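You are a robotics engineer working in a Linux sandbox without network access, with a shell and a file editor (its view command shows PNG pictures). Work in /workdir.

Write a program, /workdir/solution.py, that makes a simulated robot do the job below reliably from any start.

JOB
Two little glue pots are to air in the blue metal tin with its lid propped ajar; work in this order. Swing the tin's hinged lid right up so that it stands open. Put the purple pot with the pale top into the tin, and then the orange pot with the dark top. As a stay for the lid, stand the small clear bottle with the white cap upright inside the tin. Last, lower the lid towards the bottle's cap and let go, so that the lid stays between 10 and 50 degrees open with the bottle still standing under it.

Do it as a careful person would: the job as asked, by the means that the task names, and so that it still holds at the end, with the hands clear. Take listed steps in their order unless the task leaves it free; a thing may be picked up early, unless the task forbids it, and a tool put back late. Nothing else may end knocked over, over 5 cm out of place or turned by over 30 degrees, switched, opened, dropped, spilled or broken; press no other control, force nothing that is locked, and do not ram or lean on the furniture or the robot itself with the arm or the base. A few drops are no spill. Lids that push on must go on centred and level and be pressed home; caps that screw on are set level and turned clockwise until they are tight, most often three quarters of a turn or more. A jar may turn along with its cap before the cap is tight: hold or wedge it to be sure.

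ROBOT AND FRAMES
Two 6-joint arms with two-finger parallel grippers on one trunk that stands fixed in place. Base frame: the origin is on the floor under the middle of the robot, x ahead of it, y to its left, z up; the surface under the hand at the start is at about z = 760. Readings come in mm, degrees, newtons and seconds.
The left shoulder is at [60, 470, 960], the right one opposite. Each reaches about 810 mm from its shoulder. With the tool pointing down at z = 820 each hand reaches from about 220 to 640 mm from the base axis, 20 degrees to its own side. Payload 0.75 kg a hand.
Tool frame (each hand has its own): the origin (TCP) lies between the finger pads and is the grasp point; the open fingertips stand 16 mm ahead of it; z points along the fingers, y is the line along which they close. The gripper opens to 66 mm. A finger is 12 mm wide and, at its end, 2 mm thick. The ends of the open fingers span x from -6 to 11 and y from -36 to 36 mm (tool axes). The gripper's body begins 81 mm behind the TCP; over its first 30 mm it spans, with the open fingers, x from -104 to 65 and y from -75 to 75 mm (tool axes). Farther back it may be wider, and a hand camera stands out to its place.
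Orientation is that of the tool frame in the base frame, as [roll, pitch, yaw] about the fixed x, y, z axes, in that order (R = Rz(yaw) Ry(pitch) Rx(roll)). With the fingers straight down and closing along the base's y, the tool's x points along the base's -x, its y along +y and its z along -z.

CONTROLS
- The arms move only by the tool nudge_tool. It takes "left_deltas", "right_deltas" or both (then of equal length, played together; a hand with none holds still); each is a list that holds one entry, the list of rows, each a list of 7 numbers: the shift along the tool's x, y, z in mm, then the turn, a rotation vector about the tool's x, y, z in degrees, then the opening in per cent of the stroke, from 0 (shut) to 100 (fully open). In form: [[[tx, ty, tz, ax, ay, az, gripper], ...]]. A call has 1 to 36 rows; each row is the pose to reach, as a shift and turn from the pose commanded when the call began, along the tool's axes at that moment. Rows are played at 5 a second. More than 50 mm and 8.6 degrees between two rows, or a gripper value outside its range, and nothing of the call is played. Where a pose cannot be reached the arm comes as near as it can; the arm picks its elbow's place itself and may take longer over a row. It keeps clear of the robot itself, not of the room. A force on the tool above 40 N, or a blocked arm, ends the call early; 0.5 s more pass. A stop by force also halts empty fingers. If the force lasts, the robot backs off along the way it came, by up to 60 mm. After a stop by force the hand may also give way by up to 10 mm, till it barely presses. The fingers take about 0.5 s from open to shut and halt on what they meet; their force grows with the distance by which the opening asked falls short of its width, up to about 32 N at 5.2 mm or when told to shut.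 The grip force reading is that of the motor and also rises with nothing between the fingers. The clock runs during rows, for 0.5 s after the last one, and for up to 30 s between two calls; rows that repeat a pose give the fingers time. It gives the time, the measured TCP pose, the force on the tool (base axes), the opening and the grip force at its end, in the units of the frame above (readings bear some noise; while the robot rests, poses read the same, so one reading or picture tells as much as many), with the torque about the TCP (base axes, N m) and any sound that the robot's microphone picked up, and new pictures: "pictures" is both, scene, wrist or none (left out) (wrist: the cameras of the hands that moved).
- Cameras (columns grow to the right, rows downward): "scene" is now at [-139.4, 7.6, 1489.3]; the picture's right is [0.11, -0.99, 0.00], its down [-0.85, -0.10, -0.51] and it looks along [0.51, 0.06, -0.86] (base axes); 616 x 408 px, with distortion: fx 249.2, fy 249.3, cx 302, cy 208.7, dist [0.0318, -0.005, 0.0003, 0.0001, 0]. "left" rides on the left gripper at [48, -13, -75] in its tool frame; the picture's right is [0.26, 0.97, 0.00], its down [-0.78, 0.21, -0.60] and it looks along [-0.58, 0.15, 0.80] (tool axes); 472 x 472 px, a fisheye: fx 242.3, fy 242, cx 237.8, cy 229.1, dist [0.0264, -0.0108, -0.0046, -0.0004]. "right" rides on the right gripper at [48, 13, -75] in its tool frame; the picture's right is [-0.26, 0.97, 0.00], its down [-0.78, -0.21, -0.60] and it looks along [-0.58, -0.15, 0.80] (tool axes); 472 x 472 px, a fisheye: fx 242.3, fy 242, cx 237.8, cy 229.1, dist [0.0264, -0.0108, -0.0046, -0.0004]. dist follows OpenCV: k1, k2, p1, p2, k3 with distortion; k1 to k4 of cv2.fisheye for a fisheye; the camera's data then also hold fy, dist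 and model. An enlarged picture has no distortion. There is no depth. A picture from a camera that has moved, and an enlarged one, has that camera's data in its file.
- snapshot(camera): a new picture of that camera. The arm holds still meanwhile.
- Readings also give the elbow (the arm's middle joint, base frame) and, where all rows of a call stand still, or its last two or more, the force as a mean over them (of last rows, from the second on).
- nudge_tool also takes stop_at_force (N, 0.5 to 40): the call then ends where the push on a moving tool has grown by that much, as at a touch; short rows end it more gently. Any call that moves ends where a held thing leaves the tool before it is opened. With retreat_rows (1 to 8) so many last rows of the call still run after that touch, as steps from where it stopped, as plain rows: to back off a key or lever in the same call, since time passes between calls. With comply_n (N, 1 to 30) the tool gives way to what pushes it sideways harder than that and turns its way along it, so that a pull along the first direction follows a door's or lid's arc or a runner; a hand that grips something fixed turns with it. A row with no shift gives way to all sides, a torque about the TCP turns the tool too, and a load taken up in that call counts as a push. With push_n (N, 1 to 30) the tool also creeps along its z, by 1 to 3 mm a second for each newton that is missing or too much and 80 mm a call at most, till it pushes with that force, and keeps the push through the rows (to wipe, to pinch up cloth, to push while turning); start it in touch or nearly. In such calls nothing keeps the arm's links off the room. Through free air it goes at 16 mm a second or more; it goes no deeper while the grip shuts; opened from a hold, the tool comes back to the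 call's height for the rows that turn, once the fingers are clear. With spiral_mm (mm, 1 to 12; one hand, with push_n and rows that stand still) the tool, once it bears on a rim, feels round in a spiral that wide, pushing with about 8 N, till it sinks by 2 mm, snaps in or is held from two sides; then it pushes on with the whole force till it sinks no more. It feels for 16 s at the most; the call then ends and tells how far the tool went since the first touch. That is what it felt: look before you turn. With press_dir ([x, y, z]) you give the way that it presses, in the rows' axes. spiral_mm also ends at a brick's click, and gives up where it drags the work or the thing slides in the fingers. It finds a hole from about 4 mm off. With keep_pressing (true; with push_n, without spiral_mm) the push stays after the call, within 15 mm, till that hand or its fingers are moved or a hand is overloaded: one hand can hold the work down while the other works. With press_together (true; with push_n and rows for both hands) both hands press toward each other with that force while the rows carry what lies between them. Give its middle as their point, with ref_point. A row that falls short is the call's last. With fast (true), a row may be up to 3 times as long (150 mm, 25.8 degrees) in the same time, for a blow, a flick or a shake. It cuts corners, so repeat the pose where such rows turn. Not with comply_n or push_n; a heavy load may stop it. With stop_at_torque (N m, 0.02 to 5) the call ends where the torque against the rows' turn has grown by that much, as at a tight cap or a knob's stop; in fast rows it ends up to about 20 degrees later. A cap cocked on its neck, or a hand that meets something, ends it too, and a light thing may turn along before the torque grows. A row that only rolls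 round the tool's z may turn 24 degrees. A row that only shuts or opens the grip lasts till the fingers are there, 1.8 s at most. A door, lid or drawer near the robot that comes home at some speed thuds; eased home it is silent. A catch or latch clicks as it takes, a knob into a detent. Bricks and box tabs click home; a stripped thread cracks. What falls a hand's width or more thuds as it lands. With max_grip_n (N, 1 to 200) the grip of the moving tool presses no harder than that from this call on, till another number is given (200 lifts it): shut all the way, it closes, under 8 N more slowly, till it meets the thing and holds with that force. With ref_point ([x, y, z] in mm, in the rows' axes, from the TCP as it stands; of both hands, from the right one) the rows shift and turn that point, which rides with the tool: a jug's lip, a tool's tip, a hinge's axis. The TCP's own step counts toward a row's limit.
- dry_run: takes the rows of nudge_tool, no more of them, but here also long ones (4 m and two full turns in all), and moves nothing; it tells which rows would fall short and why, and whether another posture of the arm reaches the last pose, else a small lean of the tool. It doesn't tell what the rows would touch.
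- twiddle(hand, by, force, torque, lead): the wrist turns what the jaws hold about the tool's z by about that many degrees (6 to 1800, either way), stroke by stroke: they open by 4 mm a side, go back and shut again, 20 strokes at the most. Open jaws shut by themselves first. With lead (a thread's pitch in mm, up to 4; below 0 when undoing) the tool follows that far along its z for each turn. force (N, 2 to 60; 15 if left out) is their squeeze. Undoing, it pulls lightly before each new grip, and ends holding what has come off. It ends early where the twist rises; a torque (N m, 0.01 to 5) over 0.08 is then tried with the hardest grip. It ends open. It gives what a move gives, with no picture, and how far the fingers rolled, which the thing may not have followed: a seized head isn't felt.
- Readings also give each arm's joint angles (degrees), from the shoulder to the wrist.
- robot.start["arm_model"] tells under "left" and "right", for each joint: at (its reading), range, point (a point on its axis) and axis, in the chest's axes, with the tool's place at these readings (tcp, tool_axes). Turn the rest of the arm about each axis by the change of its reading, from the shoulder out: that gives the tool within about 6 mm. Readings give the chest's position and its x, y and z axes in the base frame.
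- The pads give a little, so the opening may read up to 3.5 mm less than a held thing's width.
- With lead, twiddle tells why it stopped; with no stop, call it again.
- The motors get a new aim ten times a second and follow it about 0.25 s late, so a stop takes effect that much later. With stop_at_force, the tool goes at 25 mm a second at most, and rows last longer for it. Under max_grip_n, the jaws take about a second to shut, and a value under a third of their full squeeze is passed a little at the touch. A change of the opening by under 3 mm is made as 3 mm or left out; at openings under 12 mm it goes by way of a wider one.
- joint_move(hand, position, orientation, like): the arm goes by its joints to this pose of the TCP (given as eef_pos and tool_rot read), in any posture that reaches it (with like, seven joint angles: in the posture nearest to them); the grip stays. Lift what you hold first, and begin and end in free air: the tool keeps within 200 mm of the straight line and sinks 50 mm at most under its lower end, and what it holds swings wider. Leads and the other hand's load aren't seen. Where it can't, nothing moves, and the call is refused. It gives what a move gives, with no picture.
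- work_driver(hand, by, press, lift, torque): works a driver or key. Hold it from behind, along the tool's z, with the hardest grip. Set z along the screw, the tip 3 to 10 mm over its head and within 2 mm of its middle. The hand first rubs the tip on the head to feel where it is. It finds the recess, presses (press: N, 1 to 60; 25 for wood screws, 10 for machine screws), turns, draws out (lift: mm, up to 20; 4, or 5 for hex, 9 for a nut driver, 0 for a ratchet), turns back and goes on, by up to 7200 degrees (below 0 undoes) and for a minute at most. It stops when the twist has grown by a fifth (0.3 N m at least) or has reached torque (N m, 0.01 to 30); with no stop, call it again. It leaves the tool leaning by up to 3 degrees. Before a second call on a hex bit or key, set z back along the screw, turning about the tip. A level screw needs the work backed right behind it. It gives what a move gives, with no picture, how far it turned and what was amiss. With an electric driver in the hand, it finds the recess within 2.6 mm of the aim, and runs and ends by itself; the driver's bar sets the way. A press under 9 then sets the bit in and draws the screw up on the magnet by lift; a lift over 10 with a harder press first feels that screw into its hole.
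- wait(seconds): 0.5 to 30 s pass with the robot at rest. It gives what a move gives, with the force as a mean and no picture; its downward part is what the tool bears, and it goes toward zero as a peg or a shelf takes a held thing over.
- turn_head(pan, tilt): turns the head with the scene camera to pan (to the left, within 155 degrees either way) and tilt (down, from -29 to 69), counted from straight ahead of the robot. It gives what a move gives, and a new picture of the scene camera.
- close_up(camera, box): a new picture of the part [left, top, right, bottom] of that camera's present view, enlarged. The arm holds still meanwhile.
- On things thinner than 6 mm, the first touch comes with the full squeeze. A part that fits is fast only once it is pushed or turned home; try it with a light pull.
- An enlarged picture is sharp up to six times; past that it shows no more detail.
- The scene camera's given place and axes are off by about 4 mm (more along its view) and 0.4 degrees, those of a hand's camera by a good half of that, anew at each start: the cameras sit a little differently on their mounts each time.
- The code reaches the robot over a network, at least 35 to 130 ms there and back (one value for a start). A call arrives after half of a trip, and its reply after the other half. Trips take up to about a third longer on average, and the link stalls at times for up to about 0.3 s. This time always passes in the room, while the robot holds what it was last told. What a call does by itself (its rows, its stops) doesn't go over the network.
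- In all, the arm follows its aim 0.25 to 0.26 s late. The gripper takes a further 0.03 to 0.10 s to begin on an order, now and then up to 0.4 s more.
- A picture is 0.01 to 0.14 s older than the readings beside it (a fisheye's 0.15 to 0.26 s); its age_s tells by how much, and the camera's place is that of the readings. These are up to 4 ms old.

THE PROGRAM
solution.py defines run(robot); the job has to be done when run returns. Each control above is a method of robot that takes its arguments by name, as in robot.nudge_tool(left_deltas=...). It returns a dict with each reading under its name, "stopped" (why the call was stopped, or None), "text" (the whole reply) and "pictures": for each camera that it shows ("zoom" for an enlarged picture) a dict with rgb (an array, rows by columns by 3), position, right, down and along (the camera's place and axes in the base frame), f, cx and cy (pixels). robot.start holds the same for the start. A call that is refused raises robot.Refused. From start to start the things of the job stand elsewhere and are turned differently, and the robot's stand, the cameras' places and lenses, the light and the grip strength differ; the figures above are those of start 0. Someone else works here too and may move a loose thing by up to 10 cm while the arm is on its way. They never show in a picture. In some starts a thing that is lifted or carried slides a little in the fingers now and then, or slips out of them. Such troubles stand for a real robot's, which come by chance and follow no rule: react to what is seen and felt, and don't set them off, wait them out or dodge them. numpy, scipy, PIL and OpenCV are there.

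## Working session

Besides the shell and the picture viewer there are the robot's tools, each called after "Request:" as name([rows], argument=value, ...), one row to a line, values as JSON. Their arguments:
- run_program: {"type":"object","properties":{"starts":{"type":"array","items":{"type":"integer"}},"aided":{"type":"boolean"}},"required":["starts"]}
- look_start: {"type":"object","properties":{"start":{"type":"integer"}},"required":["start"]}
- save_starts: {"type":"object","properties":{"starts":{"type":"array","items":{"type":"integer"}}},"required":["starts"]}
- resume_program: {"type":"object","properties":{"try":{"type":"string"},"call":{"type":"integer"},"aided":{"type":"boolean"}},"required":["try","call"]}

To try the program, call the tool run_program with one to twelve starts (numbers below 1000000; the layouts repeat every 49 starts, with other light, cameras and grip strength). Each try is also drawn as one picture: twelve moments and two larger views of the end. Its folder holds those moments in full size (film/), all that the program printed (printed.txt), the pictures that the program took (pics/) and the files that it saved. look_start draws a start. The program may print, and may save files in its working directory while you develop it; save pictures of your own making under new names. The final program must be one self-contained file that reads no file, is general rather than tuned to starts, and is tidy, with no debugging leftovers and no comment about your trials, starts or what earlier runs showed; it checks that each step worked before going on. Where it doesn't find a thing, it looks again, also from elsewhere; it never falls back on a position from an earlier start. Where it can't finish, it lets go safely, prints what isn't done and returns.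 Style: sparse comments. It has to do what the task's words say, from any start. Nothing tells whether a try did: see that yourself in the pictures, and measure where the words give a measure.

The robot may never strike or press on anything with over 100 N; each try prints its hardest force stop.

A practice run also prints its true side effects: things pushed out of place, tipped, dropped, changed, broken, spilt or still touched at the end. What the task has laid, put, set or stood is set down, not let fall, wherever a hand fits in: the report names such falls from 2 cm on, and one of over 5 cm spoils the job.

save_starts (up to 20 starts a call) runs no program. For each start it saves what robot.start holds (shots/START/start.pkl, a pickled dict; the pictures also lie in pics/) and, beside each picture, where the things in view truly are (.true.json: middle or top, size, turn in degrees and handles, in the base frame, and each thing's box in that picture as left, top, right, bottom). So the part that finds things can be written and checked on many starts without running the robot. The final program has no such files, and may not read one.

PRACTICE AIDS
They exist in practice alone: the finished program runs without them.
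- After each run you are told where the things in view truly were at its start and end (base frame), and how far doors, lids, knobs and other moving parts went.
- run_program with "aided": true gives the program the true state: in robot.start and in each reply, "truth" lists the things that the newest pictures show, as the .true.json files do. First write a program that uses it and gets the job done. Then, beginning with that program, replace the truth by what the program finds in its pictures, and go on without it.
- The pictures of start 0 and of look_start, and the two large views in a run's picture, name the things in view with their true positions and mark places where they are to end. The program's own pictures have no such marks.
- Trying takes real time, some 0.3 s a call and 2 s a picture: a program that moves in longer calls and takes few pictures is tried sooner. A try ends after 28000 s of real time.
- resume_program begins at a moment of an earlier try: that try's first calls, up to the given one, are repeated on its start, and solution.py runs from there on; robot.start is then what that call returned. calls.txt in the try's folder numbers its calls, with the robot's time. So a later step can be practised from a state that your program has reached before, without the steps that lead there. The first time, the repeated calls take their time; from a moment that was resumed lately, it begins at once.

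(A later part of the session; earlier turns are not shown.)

```bash
cd /workdir/dev && cat p4_plan.py p3_robot.py
```

```text
def chain(a, b):
    """Balls (x, y, z, radius) that fill a tapering rod."""
    a, b = np.array(a, float), np.array(b, float)
    length, along, balls = norm(b[:3] - a[:3]), 0.0, [a]
    while along < length:
        along += max(balls[-1][3], 3.5)
        balls.append(a + (b - a) * min(along / length, 1))
    return np.array(balls)


@cache
def hand_balls(side, opening):
    """Balls round the hand in the tool's frame, with room for error."""
    camera_y = 15 if side == "right" else -15
    parts = [[(56, camera_y, -82, 20), (35, camera_y, -85, 18), (-85, 0, -118, 39), (-50, 0, -115, 32)],
             chain((-13, -60, -93, 23), (-13, 60, -93, 23)), chain((19, -60, -93, 23), (19, 60, -93, 23)),
             chain((0, 0, -125, 40), (0, 0, -HAND_LENGTH, 42))]
    for sign in (-1, 1):
        tip, root = sign * (opening / 2 + 1), sign * (opening / 2 + 11.5)
        parts += [chain((-0.3, tip, 14.5, 2), (-7, root, -42, 14)), chain((6.9, tip, 14.5, 2), (12, root, -42, 14)),
                  [(20, root, -46, 15), (-14, root, -56, 16), (3, root, -68, 27)]]
    return np.concatenate(parts)


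def solid(frame, low, high, rounding=0.0):
    """A box, grown sideways by rounding: its inverse frame, middle, half size and rounding."""
    low, high = np.array(low, float), np.array(high, float)
    return np.linalg.inv(frame), (low + high) / 2, (high - low) / 2, rounding


def distance_to(points, middle, half, rounding):
    q = np.abs(points - middle) - half
    flat = np.hypot(np.maximum(q[..., 0], 0), np.maximum(q[..., 1], 0)) - rounding
    flat += np.minimum(np.maximum(q[..., 0], q[..., 1]), 0)
    return np.hypot(np.maximum(flat, 0), np.maximum(q[..., 2], 0)) + np.minimum(np.maximum(flat, q[..., 2]), 0)


def room_solids(middle, back):
    """The bench, the robot's deck, and what stands behind the work, which lies about y = middle up to x = back."""
    far = 3000
    boxes = [((-far, -far, 0), (far, far, BENCH_Z)), ((-far, -far, 0), (175, far, BENCH_Z + 85)),
             ((back, -far, 0), (far, far, BENCH_Z + 40)), ((660, -far, 0), (far, far, BENCH_Z + 130)),
             ((max(back, 545), -far, 0), (far, middle - 290, far)), ((back, middle + 170, 0), (far, far, BENCH_Z + 80))]
    return [solid(np.eye(4), *box) for box in boxes]


def wall_solids(tin):
    walls = []
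    for axis, side in grid([0, 1], [0, 1]):
        box = TIN_BOX.copy()
        box[1 - side, axis] = box[side, axis] + (2 - 4 * side)
        walls.append(solid(tin.body(), *box))
    return walls


def lid_solids(tin, angle=None):
    return [solid(tin.lid(angle), *box) for box in (LID_BOX, TAB_BOX)]


def risks(hand, poses, opening, solids, load=None, least_radius=0.0):
    """For each pose, how near it comes to things and to the arm's limits; infinite where it will not do."""
    shape, poses = np.shape(poses)[:-1], np.reshape(poses, (-1, 6))
    joints, elbow, wrist = hand.posture(poses)
    slack, span = np.minimum(joints - JOINT_RANGE[0], JOINT_RANGE[1] - joints), norm(wrist - hand.shoulder)
    risk = np.exp(-np.maximum(slack, 0) / 6).sum(1) + (np.maximum(span - EASY_REACH, 0) / 12) ** 2
    risk[(slack < 0).any(1) | (span > REACH)] = np.inf
    for bad in hand.bad_poses:
        gap = poses - bad
        gap[:, 3] = wrap(gap[:, 3])
        risk += 2 * np.exp(-(norm(gap * POSE_SCALE / [3, 3, 3, 1, 1, 1]) / 25) ** 2)
    some = np.flatnonzero(np.isfinite(risk))
    balls = hand_balls(hand.side, round(opening))
    balls = balls if load is None else np.concatenate([balls, load])
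    shares, thickness = np.transpose(FOREARM_BALLS)
    arm = wrist[some, None] + shares[:, None] * (elbow - wrist)[some, None]
    points = np.concatenate([apply(tool_frame(poses[some]), balls[:, :3]), arm], 1)
    radii = np.maximum(np.r_[balls[:, 3], thickness], least_radius)
    for into, *size in solids:
        gaps = distance_to(apply(into if into.ndim == 2 else into[some], points), *size) - radii
        clear = gaps.min(1) > 0
        near = (np.maximum(gaps, 0) / np.clip(radii / 2 + 3, 4, 12)).min(1)
        risk[some] += np.where(clear, 3 * np.exp(-near), np.inf)
        some, points = some[clear], points[clear]
    return risk.reshape(shape)


def route(hand, start, goal, opening, solids, load=None):
    """Corners of a clear path from start to goal, and its toll. A load keeps its lean and stays low over the bench."""
    def risk(poses):
        return risks(hand, poses, opening, solids, load, TRAVEL_RADIUS)

    path = unwound(hand.shoulder, [start, goal])
    straight = risk(polyline(path, 15))
    if straight.max() < min(max(straight[0], straight[-1]) + 0.5, 20):
        return path, norm((path[1] - path[0]) * POSE_SCALE) * (1 + 1.5 * straight.mean())
    random, rounds = np.random.default_rng(0), 0
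    for attempt in range(8):
        spread = np.array([90, 90, 70, 40, 25 * (load is None), 0]) * (0.4 if rounds else 1 + attempt / 5)
        count = 250 if rounds else 700 * (1 + attempt)
        line = polyline(path, 10)
        nodes = line[random.integers(len(line), size=count)] + spread * random.random((count, 1)) * random.normal(size=(count, 6))
        nodes = np.concatenate([path, nodes[risk(nodes) < 8]])
        near = cKDTree(nodes * POSE_SCALE).query(nodes * POSE_SCALE, min(9, len(nodes)))[1]
        pairs = np.r_[np.c_[np.repeat(near[:, 0], near.shape[1]), near.ravel()], grid(*[np.arange(len(path))] * 2)]
        a, b = np.unique(np.sort(pairs[pairs[:, 0] != pairs[:, 1]]), axis=0).T
        lengths = norm((nodes[b] - nodes[a]) * POSE_SCALE)
        counts = (lengths // 18 + 1).astype(int)
        edge = np.repeat(np.arange(len(a)), counts)
        share = (np.arange(len(edge)) - (np.cumsum(counts) - counts)[edge] + 0.5) / counts[edge]
        poses = nodes[a[edge]] + share[:, None] * (nodes[b] - nodes[a])[edge]
        exposure = np.maximum(poses[:, 2] - path[[0, -1], 2].max(), 0) / 30 + np.maximum(WORK_LOW[0] + 50 - poses[:, 0], 0) / 15
        toll = 1 + 1.5 * risk(poses) + (load is not None) * exposure
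        cost = np.bincount(edge, toll) * lengths / counts + 5
        free = np.isfinite(cost)
        graph = csr_matrix((cost[free], (a[free], b[free])), shape=(len(nodes),) * 2)
        total, before = dijkstra(graph, False, len(path) - 1, return_predecessors=True)
        if np.isfinite(total[0]):
            order = [0]
            while before[order[-1]] >= 0:
                order.append(before[order[-1]])
            path, least, rounds = nodes[order], total[0], rounds + 1
        if rounds == 3 or (attempt == 2 and not rounds):
            break
    if not rounds:
        raise Trouble(f"no clear way for the {hand.side} hand")
    return path, least


def unwound(shoulder, poses):
    """The same poses with headings that do not wind the wrist up between them."""
    poses = np.array(poses, float)
    outward = bearing(poses[..., :3] - shoulder)
    poses[..., 3] = outward + wrap(poses[..., 3] - outward)
    return poses


@dataclass
class Swing:
    """A way of moving the lid with the fingertips at the sides of its tab, about which they pivot."""
    hand: Hand
    flip: int
    tilt: float
    angles: np.ndarray = None
    leans: np.ndarray = None
    cost: float = np.inf

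    def pinch(self):
        """The point of the tool that goes to the tab."""
        return TIP - [0, 0, PINCH_DEPTH]

    def angle(self, tin):
        """The lid's angle at which the hand now is."""
        point = apply(self.hand.frame(), [self.pinch()])[0]
        return float(bearing(np.array([HINGE_Y - tin.local(point[:2])[1], point[2] - HINGE_Z])))

    def pose(self, tin, angle, lean=None, out=0.0):
        if lean is None:
            order = np.argsort(self.angles)
            lean = np.interp(angle, self.angles[order], self.leans[order])
        at = apply(tin.lid(angle), (TAB_PINCH + np.multiply.outer(out, [0, 1, 0]))[..., None, :])[..., 0, :]
        return pose_with(self.pinch(), at, tin.yaw + 90 * self.flip, self.flip * lean, self.tilt)

    def way_in(self, tin, angle, lean=None):
        """From the pose for looking at the tab to the pose for pinching it."""
        beside = self.pose(tin, angle, lean, out=10)
        return np.array([backed(beside, TAB_VIEW), backed(beside, TAB_VIEW / 2), beside, self.pose(tin, angle, lean)])

    def arc(self, tin, end, rise):
        """From where the hand is to an angle. Near the top it bears inwards: a pull would lift and drag the tin."""
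        start = self.angle(tin)
        angles = np.linspace(start, end, int(abs(end - start) / 2) + 2)
        inwards = INWARDS * np.clip(np.minimum(np.abs(angles - start) / 5, (angles - 30) / 30), 0, 1)
        poses = self.pose(tin, angles, out=-inwards)
        poses[:, 2] += np.linspace(rise, 0, len(poses))
        return poses[1:]

    def edge_on(self, tin, leans):
        """Near 1 where the hand's camera would see the lid only by its edge."""
        eyes = (tool_frame(self.way_in(tin, tin.angle, leans)[2]) @ self.hand.mount)[:, :3, 3]
        sight = apply(np.linalg.inv(tin.lid()), eyes) - TAB_PINCH
        return np.exp(-(5 * sight[:, 2] / norm(sight)) ** 2)

    def plan(self, tin, end, solids):
        """Choose the lean at each angle so that the arm stays clear and moves smoothly."""
        angles = np.linspace(tin.angle, end, int(abs(end - tin.angle) / 5) + 2)
        leans = np.arange(-84.0, 100, 4)
        angle, lean = grid(angles, leans).T
        poses, askew = self.pose(tin, angle, lean), np.abs(lean + angle - 90)
        solids = solids + wall_solids(tin)

        def plate(angle):
            return [solid(tin.lid(angle), LID_BOX[0], LID_BOX[1] - [0, 5, 0])]

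        cost = risks(self.hand, poses, TAB_WIDTH, solids + plate(angle)) + (np.maximum(askew - 60, 0) / 35) ** 2
        cost = np.where(askew > 128, np.inf, cost).reshape(len(angles), -1)
        for k in (0, -1):
            ways = self.way_in(tin, angles[k], leans)
            cost[k] += 0.15 * len(angles) * risks(self.hand, ways, FULL_OPENING, solids + plate(angles[k])).max(0)
        cost[0] += len(angles) * (1.2 if tin.angle < 60 else 0.15) * self.edge_on(tin, leans)
        joints = self.hand.posture(poses)[0].reshape(len(angles), len(leans), 6)
        total, trail = cost[0], []
        for k in range(1, len(angles)):
            swept = np.abs(joints[k][:, None] - joints[k - 1]).max(-1)
            pivot = (leans[:, None] + angles[k]) - (leans + angles[k - 1])
            options = total + (swept / 14) ** 2 + (pivot / 14) ** 2 + np.where(swept > 28, np.inf, 0)
            trail.append(options.argmin(1))
            total = options.min(1) + cost[k]
        picks = [total.argmin()]
        for back in trail[::-1]:
            picks.append(back[picks[-1]])
        cost = total.min() / len(angles) + (self.tilt / 6) ** 2 + 0.2 * (self.flip * leans[picks].mean() < 0)
        return replace(self, angles=angles, leans=leans[picks[::-1]], cost=cost)


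def plan_swings(hands, tin, end, solids):
    """All the ways there are of taking the lid to an angle, the best first."""
    swings = []
    for hand in hands:
        away = np.sign(tin.local(hand.shoulder[:2])[0])
        swings += [Swing(hand, flip, tilt * away * flip).plan(tin, end, solids) for flip in (1, -1) for tilt in (0, 4, 8)]
    return sorted((swing for swing in swings if np.isfinite(swing.cost)), key=lambda swing: swing.cost)


@dataclass
class Stances:
    """Ways down to a grip on a thing, each with the thing's foot, the lean for setting it down and a cost."""
    feet: np.ndarray
    ways: np.ndarray
    leans: np.ndarray
    costs: np.ndarray

    def __getitem__(self, index):
        return Stances(self.feet[index], self.ways[index], self.leans[index], self.costs[index])

    def leaning(self, lean):
        return self[self.leans == lean]


def stances(hand, thing, solids, feet=None, righting=0.0):
    """Ways down to a thing where it is, or at one of these feet. The hand will then turn by righting."""
    aligned = 0 < thing.tipped < 135
    headings = ([0, 180] if feet is None else [0]) if aligned else np.arange(0, 360, 15)
    feet = thing.foot[None] if feet is None else feet
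    in_tin = (feet[:, 2] > BENCH_Z).all()
    opening, rise = RELEASE_OPENING if in_tin else FULL_OPENING, thing.most_slide + (76 if in_tin else 41)
    index, heading, lean = grid(np.arange(len(feet)), headings, CARRY_LEANS).T
    feet, sense = feet[index.astype(int)], np.where(aligned & (heading > 0), -1, 1)
    poses = unwound(hand.shoulder, thing.pose(feet, heading + aligned * thing.heading, lean - sense * righting))
    risk = risks(hand, poses, opening, solids)
    feet, poses, lean, risk = (part[np.isfinite(risk)] for part in (feet, poses, lean, risk))
    awkward = (poses[:, 4] / 30) ** 2 + (hand.posture(poses)[0][:, 5] / 130) ** 2
    near, options = shifted(poses, z=8), []
    for far in [shifted(near, z=rise)] + [backed(near, rise)] * (not in_tin):
        ways = np.stack([far, (2 * far + near) / 3, (far + 2 * near) / 3, near, poses], 1)
        worst = np.maximum(risks(hand, far, opening, solids, None, TRAVEL_RADIUS), risks(hand, ways[:, 1:3], opening, solids).max(1))
        options.append((feet, ways, lean, np.maximum(risk, worst) + awkward))
    found = Stances(*map(np.concatenate, zip(*options)))
    return found[np.isfinite(found.costs)]


@dataclass
class Carry:
    hand: Hand
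    take: Stances
    leave: Stances
    cost: float
    tipped: float = 0.0

    def held(self, thing):
        lying = self.tipped == 90 and thing.tipped < 135
        return replace(thing, tipped=self.tipped, heading=lying * round(thing.heading - self.take.ways[-1, 3]))


def pair_up(hand, takes, leaves):
    """For each lean, the take and the leave that go best together."""
    carries = []
    for lean in CARRY_LEANS:
        a, b = takes.leaning(lean), leaves.leaning(lean)
        total = a.costs[:, None] + b.costs + (np.subtract.outer(a.ways[:, 0, 3], b.ways[:, 0, 3]) / 100) ** 2
        if np.isfinite(total).any():
            i, j = np.unravel_index(total.argmin(), total.shape)
            carries.append(Carry(hand, a[i], b[j], total[i, j]))
    return carries


def plan_carries(hands, thing, solids, feet):
    """Ways of standing a thing on one of these places, the best first."""
    upright = replace(thing, tipped=0.0)
    carries = [carry for hand in hands if thing.tipped < 135
               for carry in pair_up(hand, stances(hand, thing, solids, None, thing.tipped), stances(hand, upright, solids, feet))]
    return sorted(carries, key=lambda carry: carry.cost)


def plan_relays(hands, thing, tipped, solids, later_solids, bench_feet, tin_feet):
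    """Ways of leaving a thing on the bench, tipped by so much, where it can be fetched from. The costs include that."""
    @cache
    def fetching(k, heading):
        stop, costs = replace(thing, foot=bench_feet[k], tipped=tipped, heading=heading), []
        for hand in hands:
            takes = stances(hand, stop, later_solids, None, min(tipped, 90))
            costs += list(takes.costs) if tipped else [carry.cost for carry in pair_up(hand, takes, leaves[hand])]
< truncated lines 302-308 >
...ading=heading), later_solids, bench_feet[k, None])
            for carry in pair_up(hand, takes, stops):
                carry.tipped = tipped
                carry.cost += fetching(k, (heading + carry.held(thing).heading) % 360)
                relays.append(carry)
    return [relay for relay in relays if np.isfinite(relay.cost)]


def viewpoint(hands, target, solids):
    """The hand and pose from which a place is best seen from above."""
    back, heading, lean = grid([170, 220, 270], np.arange(0, 360, 30), [-30, -10, 10, 30]).T
    options = []
    for hand in hands:
        poses = pose_with(np.c_[np.full(len(back), 10), 0 * back, back], target, heading, lean)
        eyes = (tool_frame(poses) @ hand.mount)[:, :3, 3]
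        cost = risks(hand, poses, FULL_OPENING, solids, None, 25) + norm(eyes[:, :2] - target[:2]) / 60 + back / 200
        options.append((cost.min(), hand, poses[cost.argmin()]))
    cost, hand, pose = min(options, key=lambda option: option[0])
    return (hand, pose) if np.isfinite(cost) else (None, None)


class Head:
    """The scene camera."""
    SLACK = np.array([5, 5, 8, 0.5, 0.5, 0.5])

    def __init__(self, robot):
        self.robot = robot
        self.error = np.zeros(6)
        self.picture = robot.start["pictures"]["scene"]

    def view(self, picture):
        view = View(picture)
        view.frame = view.frame @ from_twist(self.error)
        return view

    def turn(self, pan, tilt):
        self.picture = self.robot.turn_head(pan=pan, tilt=tilt)["pictures"]["scene"]

    def whole(self):
        return self.view(self.robot.snapshot(camera="scene")["pictures"]["scene"])

    def zoom_picture(self, points):
        view = self.view(self.picture)
        uv = view.project(points).reshape(-1, 2)
        size = np.array(view.clear.shape[::-1])
        half = np.minimum(max((np.ptp(uv, axis=0) / size).max(), 1 / 6), 1) * size / 2
        middle = np.clip((uv.min(0) + uv.max(0)) / 2, half, size - half)
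        box = [int(v) for v in np.r_[middle - half, middle + half]]
        return self.robot.close_up(camera="scene", box=box)["pictures"]["zoom"]

    def zoom(self, points):
        return self.view(self.zoom_picture(points))


def finger_corners(opening, sign):
    """Corners of a convex body round one finger, in the tool's frame."""
    corners = []
    for back, wider in ((0, 0), (60, 10), (75, 0)):
        xs = TIP[0] + TIP_HALF_WIDTH * np.array([-1, 1]) + FINGER_TAPER * back + [0, wider]
        corners.append(grid(xs, sign * (opening / 2 + np.array([0, 2 + min(0.4 * back, 24)])), [TIP[2] - back]))
    return np.concatenate(corners)


def fingertip_outline():
    low, high = TIP[0] - TIP_HALF_WIDTH, TIP[0] + TIP_HALF_WIDTH
    lines = []
    for sign in (-1, 1):
        a, b = (np.array([x, sign * (FULL_OPENING / 2 + 0.4), TIP[2]]) for x in (low, high))
        lines += [line_points(a, b, 1, 1.5),
                  line_points(a, a + 30 * np.array([FINGER_TAPER[0], sign * 0.06, -1]), 2, 1.5),
                  line_points(b, b + 25 * np.array([FINGER_TAPER[1], sign * 0.36, -1]), 2, 1.5)]
    return np.concatenate(lines, 1)


class Hand:
    """One arm, moved by true poses: allows for its joints' offsets, friction and sag."""
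    FRICTION = np.array([0.14, 0.48, 0.3, 0.09, 0.22, 0.2])
    LOADED_FRICTION = np.array([0, 1.65, 0.61, 2.5, 1.2, 0])
    SAG = np.array([0, 3.53, 1.77, 13.3, 7.85, 0])
    SLACK = np.array([1.5, 0.7, 0.7, 3, 3, 3, 2, 2, 2, 0.25, 0.25, 0.25])

    def __init__(self, robot, side):
        self.robot, self.side = robot, side
        self.reading = robot.start
        self.shoulder = np.round(np.add(robot.start["chest position"], robot.start["arm_model"][side]["point"][1]))
        self.mount = np.linalg.inv(self.read_frame()) @ View(robot.start["pictures"][side]).frame
        self.error = np.zeros(12)
        self.sightings, self.bad_poses = [], []
        self.grip = 100.0
        self.pose = self.held_width = None
        self.rest = np.array([300, np.sign(self.shoulder[1]) * 500, 1100, 0, 0, 0])
        self.command, self.play, self.adrift = self.joints, np.zeros(6), False

    def read_frame(self):
        R = Rotation.from_euler("xyz", self.reading[self.side + "_tool_rot"], degrees=True).as_matrix()
        return rigid(R, self.reading[self.side + "_eef_pos"])

    @property
    def joints(self):
        return inverse(self.shoulder, self.read_frame())[0]

    @property
    def opening(self):
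        return self.reading[self.side + "_grip_width"]

    @property
    def cut_short(self):
        """Why the last move ended early, if it did."""
        return self.reading["stopped"] or "out of reach" * ("out of reach" in self.reading["text"])

    def frame(self, joints=None, error=None):
        """Where the tool truly is."""
        joints = self.joints if joints is None else joints
        error = self.error if error is None else error
        return forward(self.shoulder + error[6:9], joints + error[:6])

    def camera(self, joints=None, error=None):
        error = self.error if error is None else error
        twist = from_twist(np.r_[0, 0, 0, error[9:]])
        twist[:3, 3] = TIP - twist[:3, :3] @ TIP
        return self.frame(joints, error) @ twist @ self.mount

    def posture(self, poses):
        """Joint readings, elbow and wrist for true poses."""
        joints, elbow, wrist = inverse(self.shoulder + self.error[6:9], tool_frame(poses))
        return joints - self.error[:6], elbow, wrist

    def is_resting(self):
        return np.allclose(tool_frame(self.pose), tool_frame(self.rest), atol=0.01)

    def miss(self):
        return self.pose[:3] - self.frame()[:3, 3]

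    def jump(self, pose):
        """Go to a pose in free air by the joints, which also makes the commanded pose known."""
        self.command, self.pose, self.adrift = self.aim(self.posture(pose)[0]), np.array(pose, float), False
        frame = forward(self.shoulder, self.command)
        angles = Rotation.from_matrix(frame[:3, :3]).as_euler("xyz", degrees=True)
        self.reading = self.robot.joint_move(hand=self.side, position=frame[:3, 3].tolist(), orientation=angles.tolist())

    def play_rows(self, aims, **options):
        """Command joint aims, adding rows where two lie too far apart."""
        rows, last = [], self.command
        for aim in aims:
            gap = twist_between(*forward(self.shoulder, np.array([last, aim])))
            rows += list(np.linspace(last, aim, 2 + int(max(norm(gap[:3]) / 42, norm(gap[3:]) / 7.5)))[1:])
            last = aim
        for part in np.array_split(rows, -(-len(rows) // 36)):
            steps = np.linalg.inv(forward(self.shoulder, self.command)) @ forward(self.shoulder, part)
            deltas = np.c_[twist_between(np.eye(4), steps), np.full(len(steps), self.grip)]
            self.reading = self.robot.nudge_tool(**{self.side + "_deltas": [deltas.tolist()]}, **options)
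            self.command = part[-1]
            if self.cut_short:
                self.play, self.adrift = np.zeros(6), True
                self.command = (self.joints + self.aim(self.joints)) / 2
                return

    def aim(self, joints):
        """The command that brings the joints to these readings."""
        levers = weight_levers(joints)
        return joints + self.SAG * levers + (self.FRICTION + self.LOADED_FRICTION * np.abs(levers)) * self.play

    def step(self, poses):
        """One call through closely spaced poses. Gives the index of the one it got to."""
        last, aims = self.joints, []
        for wanted in self.posture(poses)[0]:
            self.play = np.clip(self.play + (wanted - last) / 0.06, -1, 1)
            aims.append(self.aim(wanted))
            last = wanted
        self.play_rows(aims + aims[-1:])
        if self.cut_short:
            return norm(twist_between(self.frame(), tool_frame(poses)) * [1, 1, 1, 3, 3, 3]).argmin()
        if self.adrift and not self.held_width:
            self.command, self.adrift = self.aim(self.joints), False
        return len(poses) - 1

    def follow(self, corners, spacing=20.0):
        """Move along a path. A stretched arm reads its own friction as a force, so there a stop is tried again."""
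        ahead, stops = polyline(unwound(self.shoulder, [self.pose, *corners]), spacing), 0
        while len(ahead):
            leeway, reached = 40 if self.adrift else 20, self.step(ahead[:6 if self.adrift else 24])
            self.pose, ahead = ahead[reached], ahead[reached + (not self.cut_short):]
            stops += bool(self.cut_short)
            if self.held_width and (self.opening < self.held_width - 6 or "left the tool" in self.cut_short):
                self.held_width = None
                raise Trouble(f"the {self.side} hand has lost its hold")
            stretched = norm(self.posture(self.pose)[2] - self.shoulder) > EASY_REACH
            if stops > 3 * stretched or norm(self.miss()) > leeway:
                self.adrift = True
                raise Trouble(f"the {self.side} hand is held back")

    def arrive(self, corners, tolerance):
        """Move slowly, and make up for a small miss."""
        self.follow(corners, 3)
        for _ in range(2):
            if 0.6 * tolerance < norm(self.miss()) < 2 * tolerance:
                self.step(np.array([self.pose] * 4))
        if norm(self.miss()) > tolerance:
            raise Trouble(f"the {self.side} hand did not get to its place")

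    def touch_down(self, corners, early):
        """Go down a path, the last of it in small steps and only till the floor bears what is held."""
        poses = polyline(unwound(self.shoulder, [self.pose, *corners]), 5)
        high = poses[:, 2] > poses[-1, 2] + early
        self.follow(poses[high], 10)
        for pose in poses[~high]:
            before = self.frame()[2, 3]
            self.follow([pose], 3)
            LOG("sink", self.miss(), before - self.frame()[2, 3])
            if self.miss()[2] < -3 and before - self.frame()[2, 3] < 2:
                break

    def set_grip(self, opening, **options):
        """Move the jaws and wait till they are there or press on something."""
        self.grip, self.play = 100 * opening / FULL_OPENING, np.zeros(6)
        aim = self.aim(self.joints)
        for _ in range(3):
            self.play_rows([aim] * 6, **options)
            if abs(self.opening - opening) < 3.5 or self.reading[self.side + "_gripper_force"] > 5 or self.cut_short:
                break

    def grasp(self, width, force):
        self.set_grip(0, max_grip_n=force)
        if norm(self.miss()) > 5:
            raise Trouble(f"the {self.side} hand drifted as it closed")
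        if not width - 4 < self.opening < width + 2.5:
            raise Trouble(f"the {self.side} hand closed to {self.opening:.0f} mm instead of {width:.0f}")
        self.held_width = width

    def release(self, opening):
        self.held_width = None
        self.set_grip(opening)

    def hulls(self):
        """Corners of convex bodies round the upper arm, the forearm and the hand."""
        _, elbow, wrist = inverse(self.shoulder, self.frame())
        cube = grid(*[[-45, 45]] * 3)
        body = np.r_[grid([-115, 75], [-80, 80], [-HAND_LENGTH, -65]), grid([-15, 20], [-40, 40], [TIP[2] + 15])]
        return np.r_[self.shoulder + cube, elbow + cube], np.r_[elbow + cube, wrist + cube], apply(self.frame(), body)

    def picture(self):
        return self.robot.snapshot(camera=self.side)["pictures"][self.side]

    def view(self, picture):
        view = View(picture, self.camera())
        for sign in (-1, 1):
            view.hide(apply(self.frame(), finger_corners(self.opening, sign)))
            view.hide(apply(self.frame(), grid([-25, 35], sign * (self.opening / 2 + np.array([0, 45])), [-40, -65])))
        return view

    def find_bearings(self, bench, outwards):
        """Look at the bench from several poses to learn the arm's errors. Tells whether that worked."""
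        side, pictures = np.sign(self.shoulder[1]), []
        for x, y, z, swivel, lean in SIGHTING_POSES:
            place = np.array([x, side * (y + outwards), z])
            self.follow([(*place, bearing(place - self.shoulder) - side * swivel, lean, 0)], 25)
            pictures.append(self.picture())
            self.sight(pictures[-1], bench)
        self.follow([self.rest], 25)
        return len(self.sightings) > 2 and self.find_fingertips(pictures)

    def find_fingertips(self, pictures):
        """Fix the camera's place on the hand from where the open fingers show."""
        view = View(pictures[0], self.mount)
        image = np.mean([4 * np.log(View(picture).rgb.max(2) + 10) for picture in pictures], 0)
        points, tangents = fingertip_outline()
        shift, _, found = fit_edges(view, lambda _: lambda x: (points - x, tangents), np.zeros(3), 10, (8, 4, 2, 1), image)
        if found.mean() > 0.7:
            self.mount = rigid(view.frame[:3, :3], view.eye + shift)
        return found.mean() > 0.7

    def sight(self, picture, bench):
        """Keep what a picture shows of the bench's grain, and refit the arm's errors."""
        seen = bench.locate(self.view(picture), 16 if len(self.sightings) > 2 else 40)
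        if seen is None:
            return False
        rays, points = seen
        tool, here = self.frame(), on_bench(self.camera(), rays)
        wobbles = np.diag([0.5, 0.5, 0.5, 0.15, 0.15, 0.1])
        J = np.transpose([(on_bench(tool @ from_twist(w) @ np.linalg.inv(tool) @ self.camera(), rays) - here).ravel()
                          for w in wobbles])
        whiten = np.linalg.inv(np.linalg.cholesky(J @ J.T + 0.4**2 * np.eye(len(J))))
        self.sightings.append((self.joints, rays, apply(np.linalg.inv(bench.camera), points), whiten))
        self.error = least_squares(self.misfit, self.error, args=(bench.camera,), x_scale=self.SLACK).x
        return True

    def misfit(self, error, scene_camera):
        parts = [whiten @ (on_bench(self.camera(joints, error), rays) - on_bench(scene_camera, scene_rays)).ravel()
                 for joints, rays, scene_rays, whiten in self.sightings]
        return np.concatenate([*parts, error / self.SLACK])

    def look(self, bench):
        picture = self.picture()
        self.sight(picture, bench)
        return self.view(picture)


def calibrate_scene(head, hands, bench):
    """Fit the scene camera's own error together with those of the arms."""
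    given = bench.camera @ np.linalg.inv(from_twist(head.error))

    def misfit(x):
        camera = given @ from_twist(x[:6])
        return np.concatenate([x[:6] / head.SLACK] + [h.misfit(e, camera) for h, e in zip(hands, x[6:].reshape(-1, 12))])

    x = np.concatenate([head.error] + [hand.error for hand in hands])
    x = least_squares(misfit, x, x_scale=np.concatenate([head.SLACK] + [hand.SLACK for hand in hands])).x
    head.error = x[:6]
    for hand, error in zip(hands, x[6:].reshape(-1, 12)):
        hand.error = error
```

```bash
cd /workdir/dev && cat p1_geom.py
```

```text
"""Air two glue pots in a tin whose lid is propped ajar on a bottle.

Millimetres, degrees and newtons throughout. The world frame is the base frame as the
scene camera sees it; each hand finds its true pose in it from the grain of the bench.
A hand pose is (x, y, z, heading, lean, tilt): the jaws close across the heading, and the
fingers lean from the vertical towards the heading and tilt to its left.
"""
from collections import Counter
from contextlib import suppress
from copy import copy
from dataclasses import astuple, dataclass, replace
from functools import cache, partial
from itertools import product

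import cv2
import numpy as np
from scipy.optimize import least_squares
from scipy.sparse import csr_matrix
from scipy.sparse.csgraph import dijkstra
from scipy.spatial import cKDTree
from scipy.spatial.transform import Rotation

BENCH_Z = 760.0
WORK_LOW, WORK_HIGH = np.array([225.0, -620.0]), np.array([570.0, 620.0])

TIN_HALF = np.array([120.0, 85.0])
TIN_FLOOR_Z, TIN_RIM_Z = BENCH_Z + 4, BENCH_Z + 70
HINGE_Y, HINGE_Z = 87.0, BENCH_Z + 71
LID_BOX = np.array([[-120.0, 2, 0], [120, 172, 2]])
HINGE_BOX = np.array([[-125.0, -6, -6], [125, 6, 6]])
TAB_BOX = np.array([[-25.0, 172, 0], [25, 184, 2]])
LABEL_BOX = np.array([[-30.0, 76, 2], [30, 98, 2]])
TIN_BOX = np.array([[*-TIN_HALF, BENCH_Z], [*TIN_HALF, TIN_RIM_Z]])
LID_OPEN, PROPPED = 105.0, (10.0, 50.0)
THING_RADIUS = 17.0
CARRY_LEANS = np.array([-42.0, -30, -15, 0, 10, 20, 28, 35, 42, 48, 55])
TAB_WIDTH, TAB_PINCH, TAB_VIEW = 50.0, (0.0, 183.0, 1.0), 40.0

PINCH_DEPTH, INWARDS = 4.5, 1.0
TIN_SLIDE = 25.0
MOST_TRIES = 8

UPPER_ARM, FOREARM, HAND_LENGTH = np.array([59.55, 0.0, 300.0]), 300.0, 199.7
TOOL_AXES = np.array([[0.0, 0, 1], [0, 1, 0], [-1, 0, 0]])
JOINT_RANGE = np.array([[-120.0, -98, 15, -160, 12, -160], [120, 64, 180, 160, 118, 160]])
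REACH, EASY_REACH = 589.0, 560.0
TRAVEL_RADIUS = 9.0
SIGHTING_POSES = [(310, 280, 960, 0, 0), (340, 200, 940, 70, 15), (320, 120, 950, -80, 10),
                  (330, 60, 1020, -30, 35), (350, 170, 940, 120, -15), (300, 250, 930, -120, -10)]
POSE_SCALE = np.array([1, 1, 1, 1.5, 2.5, 2.5])
FOREARM_BALLS = [(0.1, 42), (0.2, 42), (0.3, 42), (0.4, 40), (0.5, 30), (0.6, 28), (0.7, 28), (0.8, 30), (0.9, 42), (1, 50)]
FULL_OPENING, RELEASE_OPENING = 66.0, 48.0
TIP, TIP_HALF_WIDTH, FINGER_TAPER = np.array([3.3, 0.0, 16.0]), 5.1, np.array([-0.29, 0.23])


class Trouble(Exception):
    """A step that did not work out."""


def turn(axis, degrees):
    """Rotation matrices about the x (0), y (1) or z (2) axis."""
    a = np.radians(degrees)
    i, j = (axis + 1) % 3, (axis + 2) % 3
    R = np.zeros(np.shape(a) + (3, 3))
    R[..., axis, axis] = 1
    R[..., i, i] = R[..., j, j] = np.cos(a)
    R[..., j, i], R[..., i, j] = np.sin(a), -np.sin(a)
    return R


def rigid(R, p):
    T = np.zeros(np.shape(R)[:-2] + (4, 4))
    T[..., :3, :3], T[..., :3, 3], T[..., 3, 3] = R, p, 1
    return T


def from_twist(x):
    return rigid(Rotation.from_rotvec(x[3:6], degrees=True).as_matrix(), x[:3])


def twist_between(A, B):
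    """Shift and rotation vector that take A to B, in the outer frame."""
    R = B[..., :3, :3] @ np.swapaxes(A[..., :3, :3], -1, -2)
    spin = Rotation.from_matrix(R).as_rotvec(degrees=True)
    return np.concatenate([B[..., :3, 3] - A[..., :3, 3], spin], -1)


def apply(T, points):
    return np.asarray(points, float) @ np.swapaxes(T[..., :3, :3], -1, -2) + T[..., None, :3, 3]


def norm(v):
    return np.linalg.norm(v, axis=-1)


def wrap(degrees):
    return (degrees + 180) % 360 - 180


def bearing(v):
    return np.degrees(np.arctan2(v[..., 1], v[..., 0]))


def grid(*axes):
    return np.stack(np.meshgrid(*axes, indexing="ij"), -1).reshape(-1, len(axes))


def polyline(corners, spacing):
    """Poses or points after the first corner, through the others, about evenly spaced."""
    steps = np.diff(corners, axis=0)
    along = np.r_[0, np.cumsum(np.maximum(norm(steps[:, :3]), norm(steps[:, 3:]) * 3) + 1e-6)]
    at = np.linspace(0, along[-1], int(along[-1] / spacing) + 2)[1:]
    return np.transpose([np.interp(at, along, column) for column in np.transpose(corners)])


def tool_frame(pose):
    pose = np.asarray(pose, float)
    R = turn(2, pose[..., 3]) @ turn(1, -pose[..., 4]) @ turn(0, pose[..., 5]) @ np.diag([-1.0, 1, -1])
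    return rigid(R, pose[..., :3])


def pose_with(tool_point, at, heading, lean, tilt=0.0):
    """The hand pose that puts a point of the tool at a place."""
    at = np.asarray(at, float)
    pose = np.stack(np.broadcast_arrays(at[..., 0], at[..., 1], at[..., 2], heading, lean, tilt), -1)
    pose[..., :3] -= (tool_frame(pose)[..., :3, :3] @ np.asarray(tool_point)[..., None])[..., 0]
    return pose


def shifted(pose, x=0.0, y=0.0, z=0.0):
    return pose + np.array([x, y, z, 0, 0, 0])


def backed(pose, distance):
    out = np.array(pose, float)
    out[..., :3] -= distance * tool_frame(pose)[..., :3, 2]
    return out


def forward(shoulder, q):
    upper = turn(2, q[..., 0]) @ turn(1, q[..., 1])
    fore = upper @ turn(1, q[..., 2] - 90)
    R = fore @ turn(0, q[..., 3]) @ turn(1, q[..., 4]) @ turn(0, q[..., 5]) @ TOOL_AXES
    return rigid(R, shoulder + upper @ UPPER_ARM + FOREARM * fore[..., 0] + HAND_LENGTH * R[..., 2])


def weight_levers(joints):
    """The lever of the arm's weight about each joint, in metres."""
    q = joints + 0.01 * np.eye(7, 6)
    T, elbow = forward(np.zeros(3), q), turn(1, q[:, 1]) @ UPPER_ARM
    height = 0.26 * elbow[:, 2] + 0.74 * T[:, 2, 3] - 115 * T[:, 2, 2]
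    return (height[:6] - height[6]) / np.radians(10)


def inverse(shoulder, T):
    """Joint angles (elbow up, wrist bent down), elbow and wrist. Out of reach, the arm is straight."""
    wrist = T[..., :3, 3] - HAND_LENGTH * T[..., :3, 2]
    w = wrist - shoulder
    out, span, upper = norm(w[..., :2]), norm(w), norm(UPPER_ARM)
    rise = np.arctan2(w[..., 2], out)
    rise = rise + np.arccos(np.clip((upper**2 + span**2 - FOREARM**2) / (2 * upper * span), -1, 1))
    dip = np.degrees(np.arctan2(upper * np.sin(rise) - w[..., 2], out - upper * np.cos(rise)))
    q0 = bearing(w)
    q1 = np.degrees(np.arctan2(UPPER_ARM[2], UPPER_ARM[0]) - rise)
    M = turn(1, -dip) @ turn(2, -q0) @ T[..., :3, :3] @ TOOL_AXES.T
    q3 = np.degrees(np.arctan2(M[..., 1, 0], -M[..., 2, 0]))
    q4 = np.degrees(np.arccos(np.clip(M[..., 0, 0], -1, 1)))
    q5 = np.degrees(np.arctan2(M[..., 0, 1], M[..., 0, 2]))
    elbow = shoulder + turn(2, q0) @ turn(1, q1) @ UPPER_ARM
    return np.stack([q0, q1, dip - q1 + 90, q3, q4, q5], -1), elbow, wrist


@dataclass
class Tin:
    """The tin's x runs along the hinge and its y towards it; the lid's y points from hinge to tab."""
    x: float
    y: float
    yaw: float
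    angle: float = 0.0

    def body(self):
        return rigid(turn(2, self.yaw), [self.x, self.y, 0])

    def lid(self, angle=None):
        angle = self.angle if angle is None else angle
        return self.body() @ rigid(turn(2, 180) @ turn(0, angle), [0, HINGE_Y, HINGE_Z])

    def is_ajar(self):
        return 3 < self.angle < LID_OPEN - 2

    def is_like(self, other):
        return norm(np.subtract(astuple(self), astuple(other))) < 8

    def local(self, xy):
        return (np.asarray(xy) - [self.x, self.y]) @ turn(2, self.yaw)[:2, :2]

    def outside_by(self, xy):
        return (np.abs(self.local(xy)) - TIN_HALF).max(-1)

    def floor_z(self, xy):
        return TIN_FLOOR_Z if self.outside_by(xy) < 0 else BENCH_Z

    def moved_from(self, before, point):
        """Where a point of the tin has gone since it stood as before."""
        return apply(self.body() @ np.linalg.inv(before.body()), [point])[0]


@dataclass(eq=False)
class Thing:
    """A round thing made of parts (radius, from, to). Its foot is the point of the floor under its grip.

    rim_hue weighs the logarithms of red, green and blue so that a pot's rim stands out.
    When it has fallen, its axis is tipped from the vertical towards a heading; while it is held,
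    these tell how it will be set down, with the heading counted from the hand's.
    """
    name: str
    parts: list
    top_radius: float
    rim_hue: tuple
    grip_height: float
    grip_depth: float
    grip_force: float
    least_score: float
    foot: np.ndarray = None
    tipped: float = 0.0
    heading: float = 0.0
    placed: bool = False

    @property
    def height(self):
        return self.parts[-1][2]

    @property
    def most_slide(self):
        """How far it can slide down between the fingers and still be held."""
        return 4 + self.height / 4

    @property
    def in_tin(self):
        return self.foot is not None and self.foot[2] > BENCH_Z

    def grip_point(self, foot):
        return foot + [0, 0, np.abs(turn(1, self.tipped)[2]) @ [THING_RADIUS, 0, self.grip_height]]

    def frame(self):
        R = turn(2, self.heading) @ turn(1, self.tipped)
        along = self.grip_height if self.tipped < 135 else self.height - self.grip_height
        return rigid(R, self.grip_point(self.foot) - along * R[:, 2])

    def axis(self):
        return self.frame()[:3, 2]

    def adopt(self, share, fitted):
        """Take over the place of a fitted outline, if enough of it was found."""
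        LOG("fit", self.name, share, fitted.foot, fitted.tipped, fitted.heading)
        if share > 0.68:
            self.foot, self.tipped, self.heading = fitted.foot, fitted.tipped * (fitted.tipped > 10), fitted.heading
        return share > 0.68

    def solid(self):
        return solid(self.frame(), (0, 0, 0), (0, 0, self.height), THING_RADIUS)

    def circles(self):
        """Points round both ends of each part; the last circle is the top's."""
        outward = turn(2, np.arange(0, 360, 15))[..., 0]
        return apply(self.frame(), [radius * outward + [0, 0, z] for radius, *ends in self.parts for z in ends])

    def pose(self, foot, heading, lean):
        return pose_with(TIP - [0, 0, self.grip_depth], self.grip_point(foot), heading, lean)

    def load(self, lean):
        """Balls round the held thing in the frame of the tool that will set it down with this lean."""
        balls, there = chain((0, 0, 18 - self.most_slide, 23), (0, 0, self.height - 8, 23)), replace(self, foot=np.zeros(3))
        into_tool = np.linalg.inv(tool_frame(there.pose(there.foot, 0, lean))) @ there.frame()
        return np.c_[apply(into_tool, balls[:, :3]), balls[:, 3]]


def job_things():
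    pot, bottle = [(THING_RADIUS, 0.3, 18)], [(THING_RADIUS, 0.5, 62), (11.5, 85, 99)]
    return [Thing("purple pot", pot, 15.4, (0.5, -1, 0.5), 11.5, 7, 18, 0.6),
            Thing("orange pot", pot, 15.4, (1, -0.75, -0.25), 11.5, 7, 18, 0.6),
            Thing("bottle", bottle, 11.2, None, 57, 12, 15, 0.82)]
```

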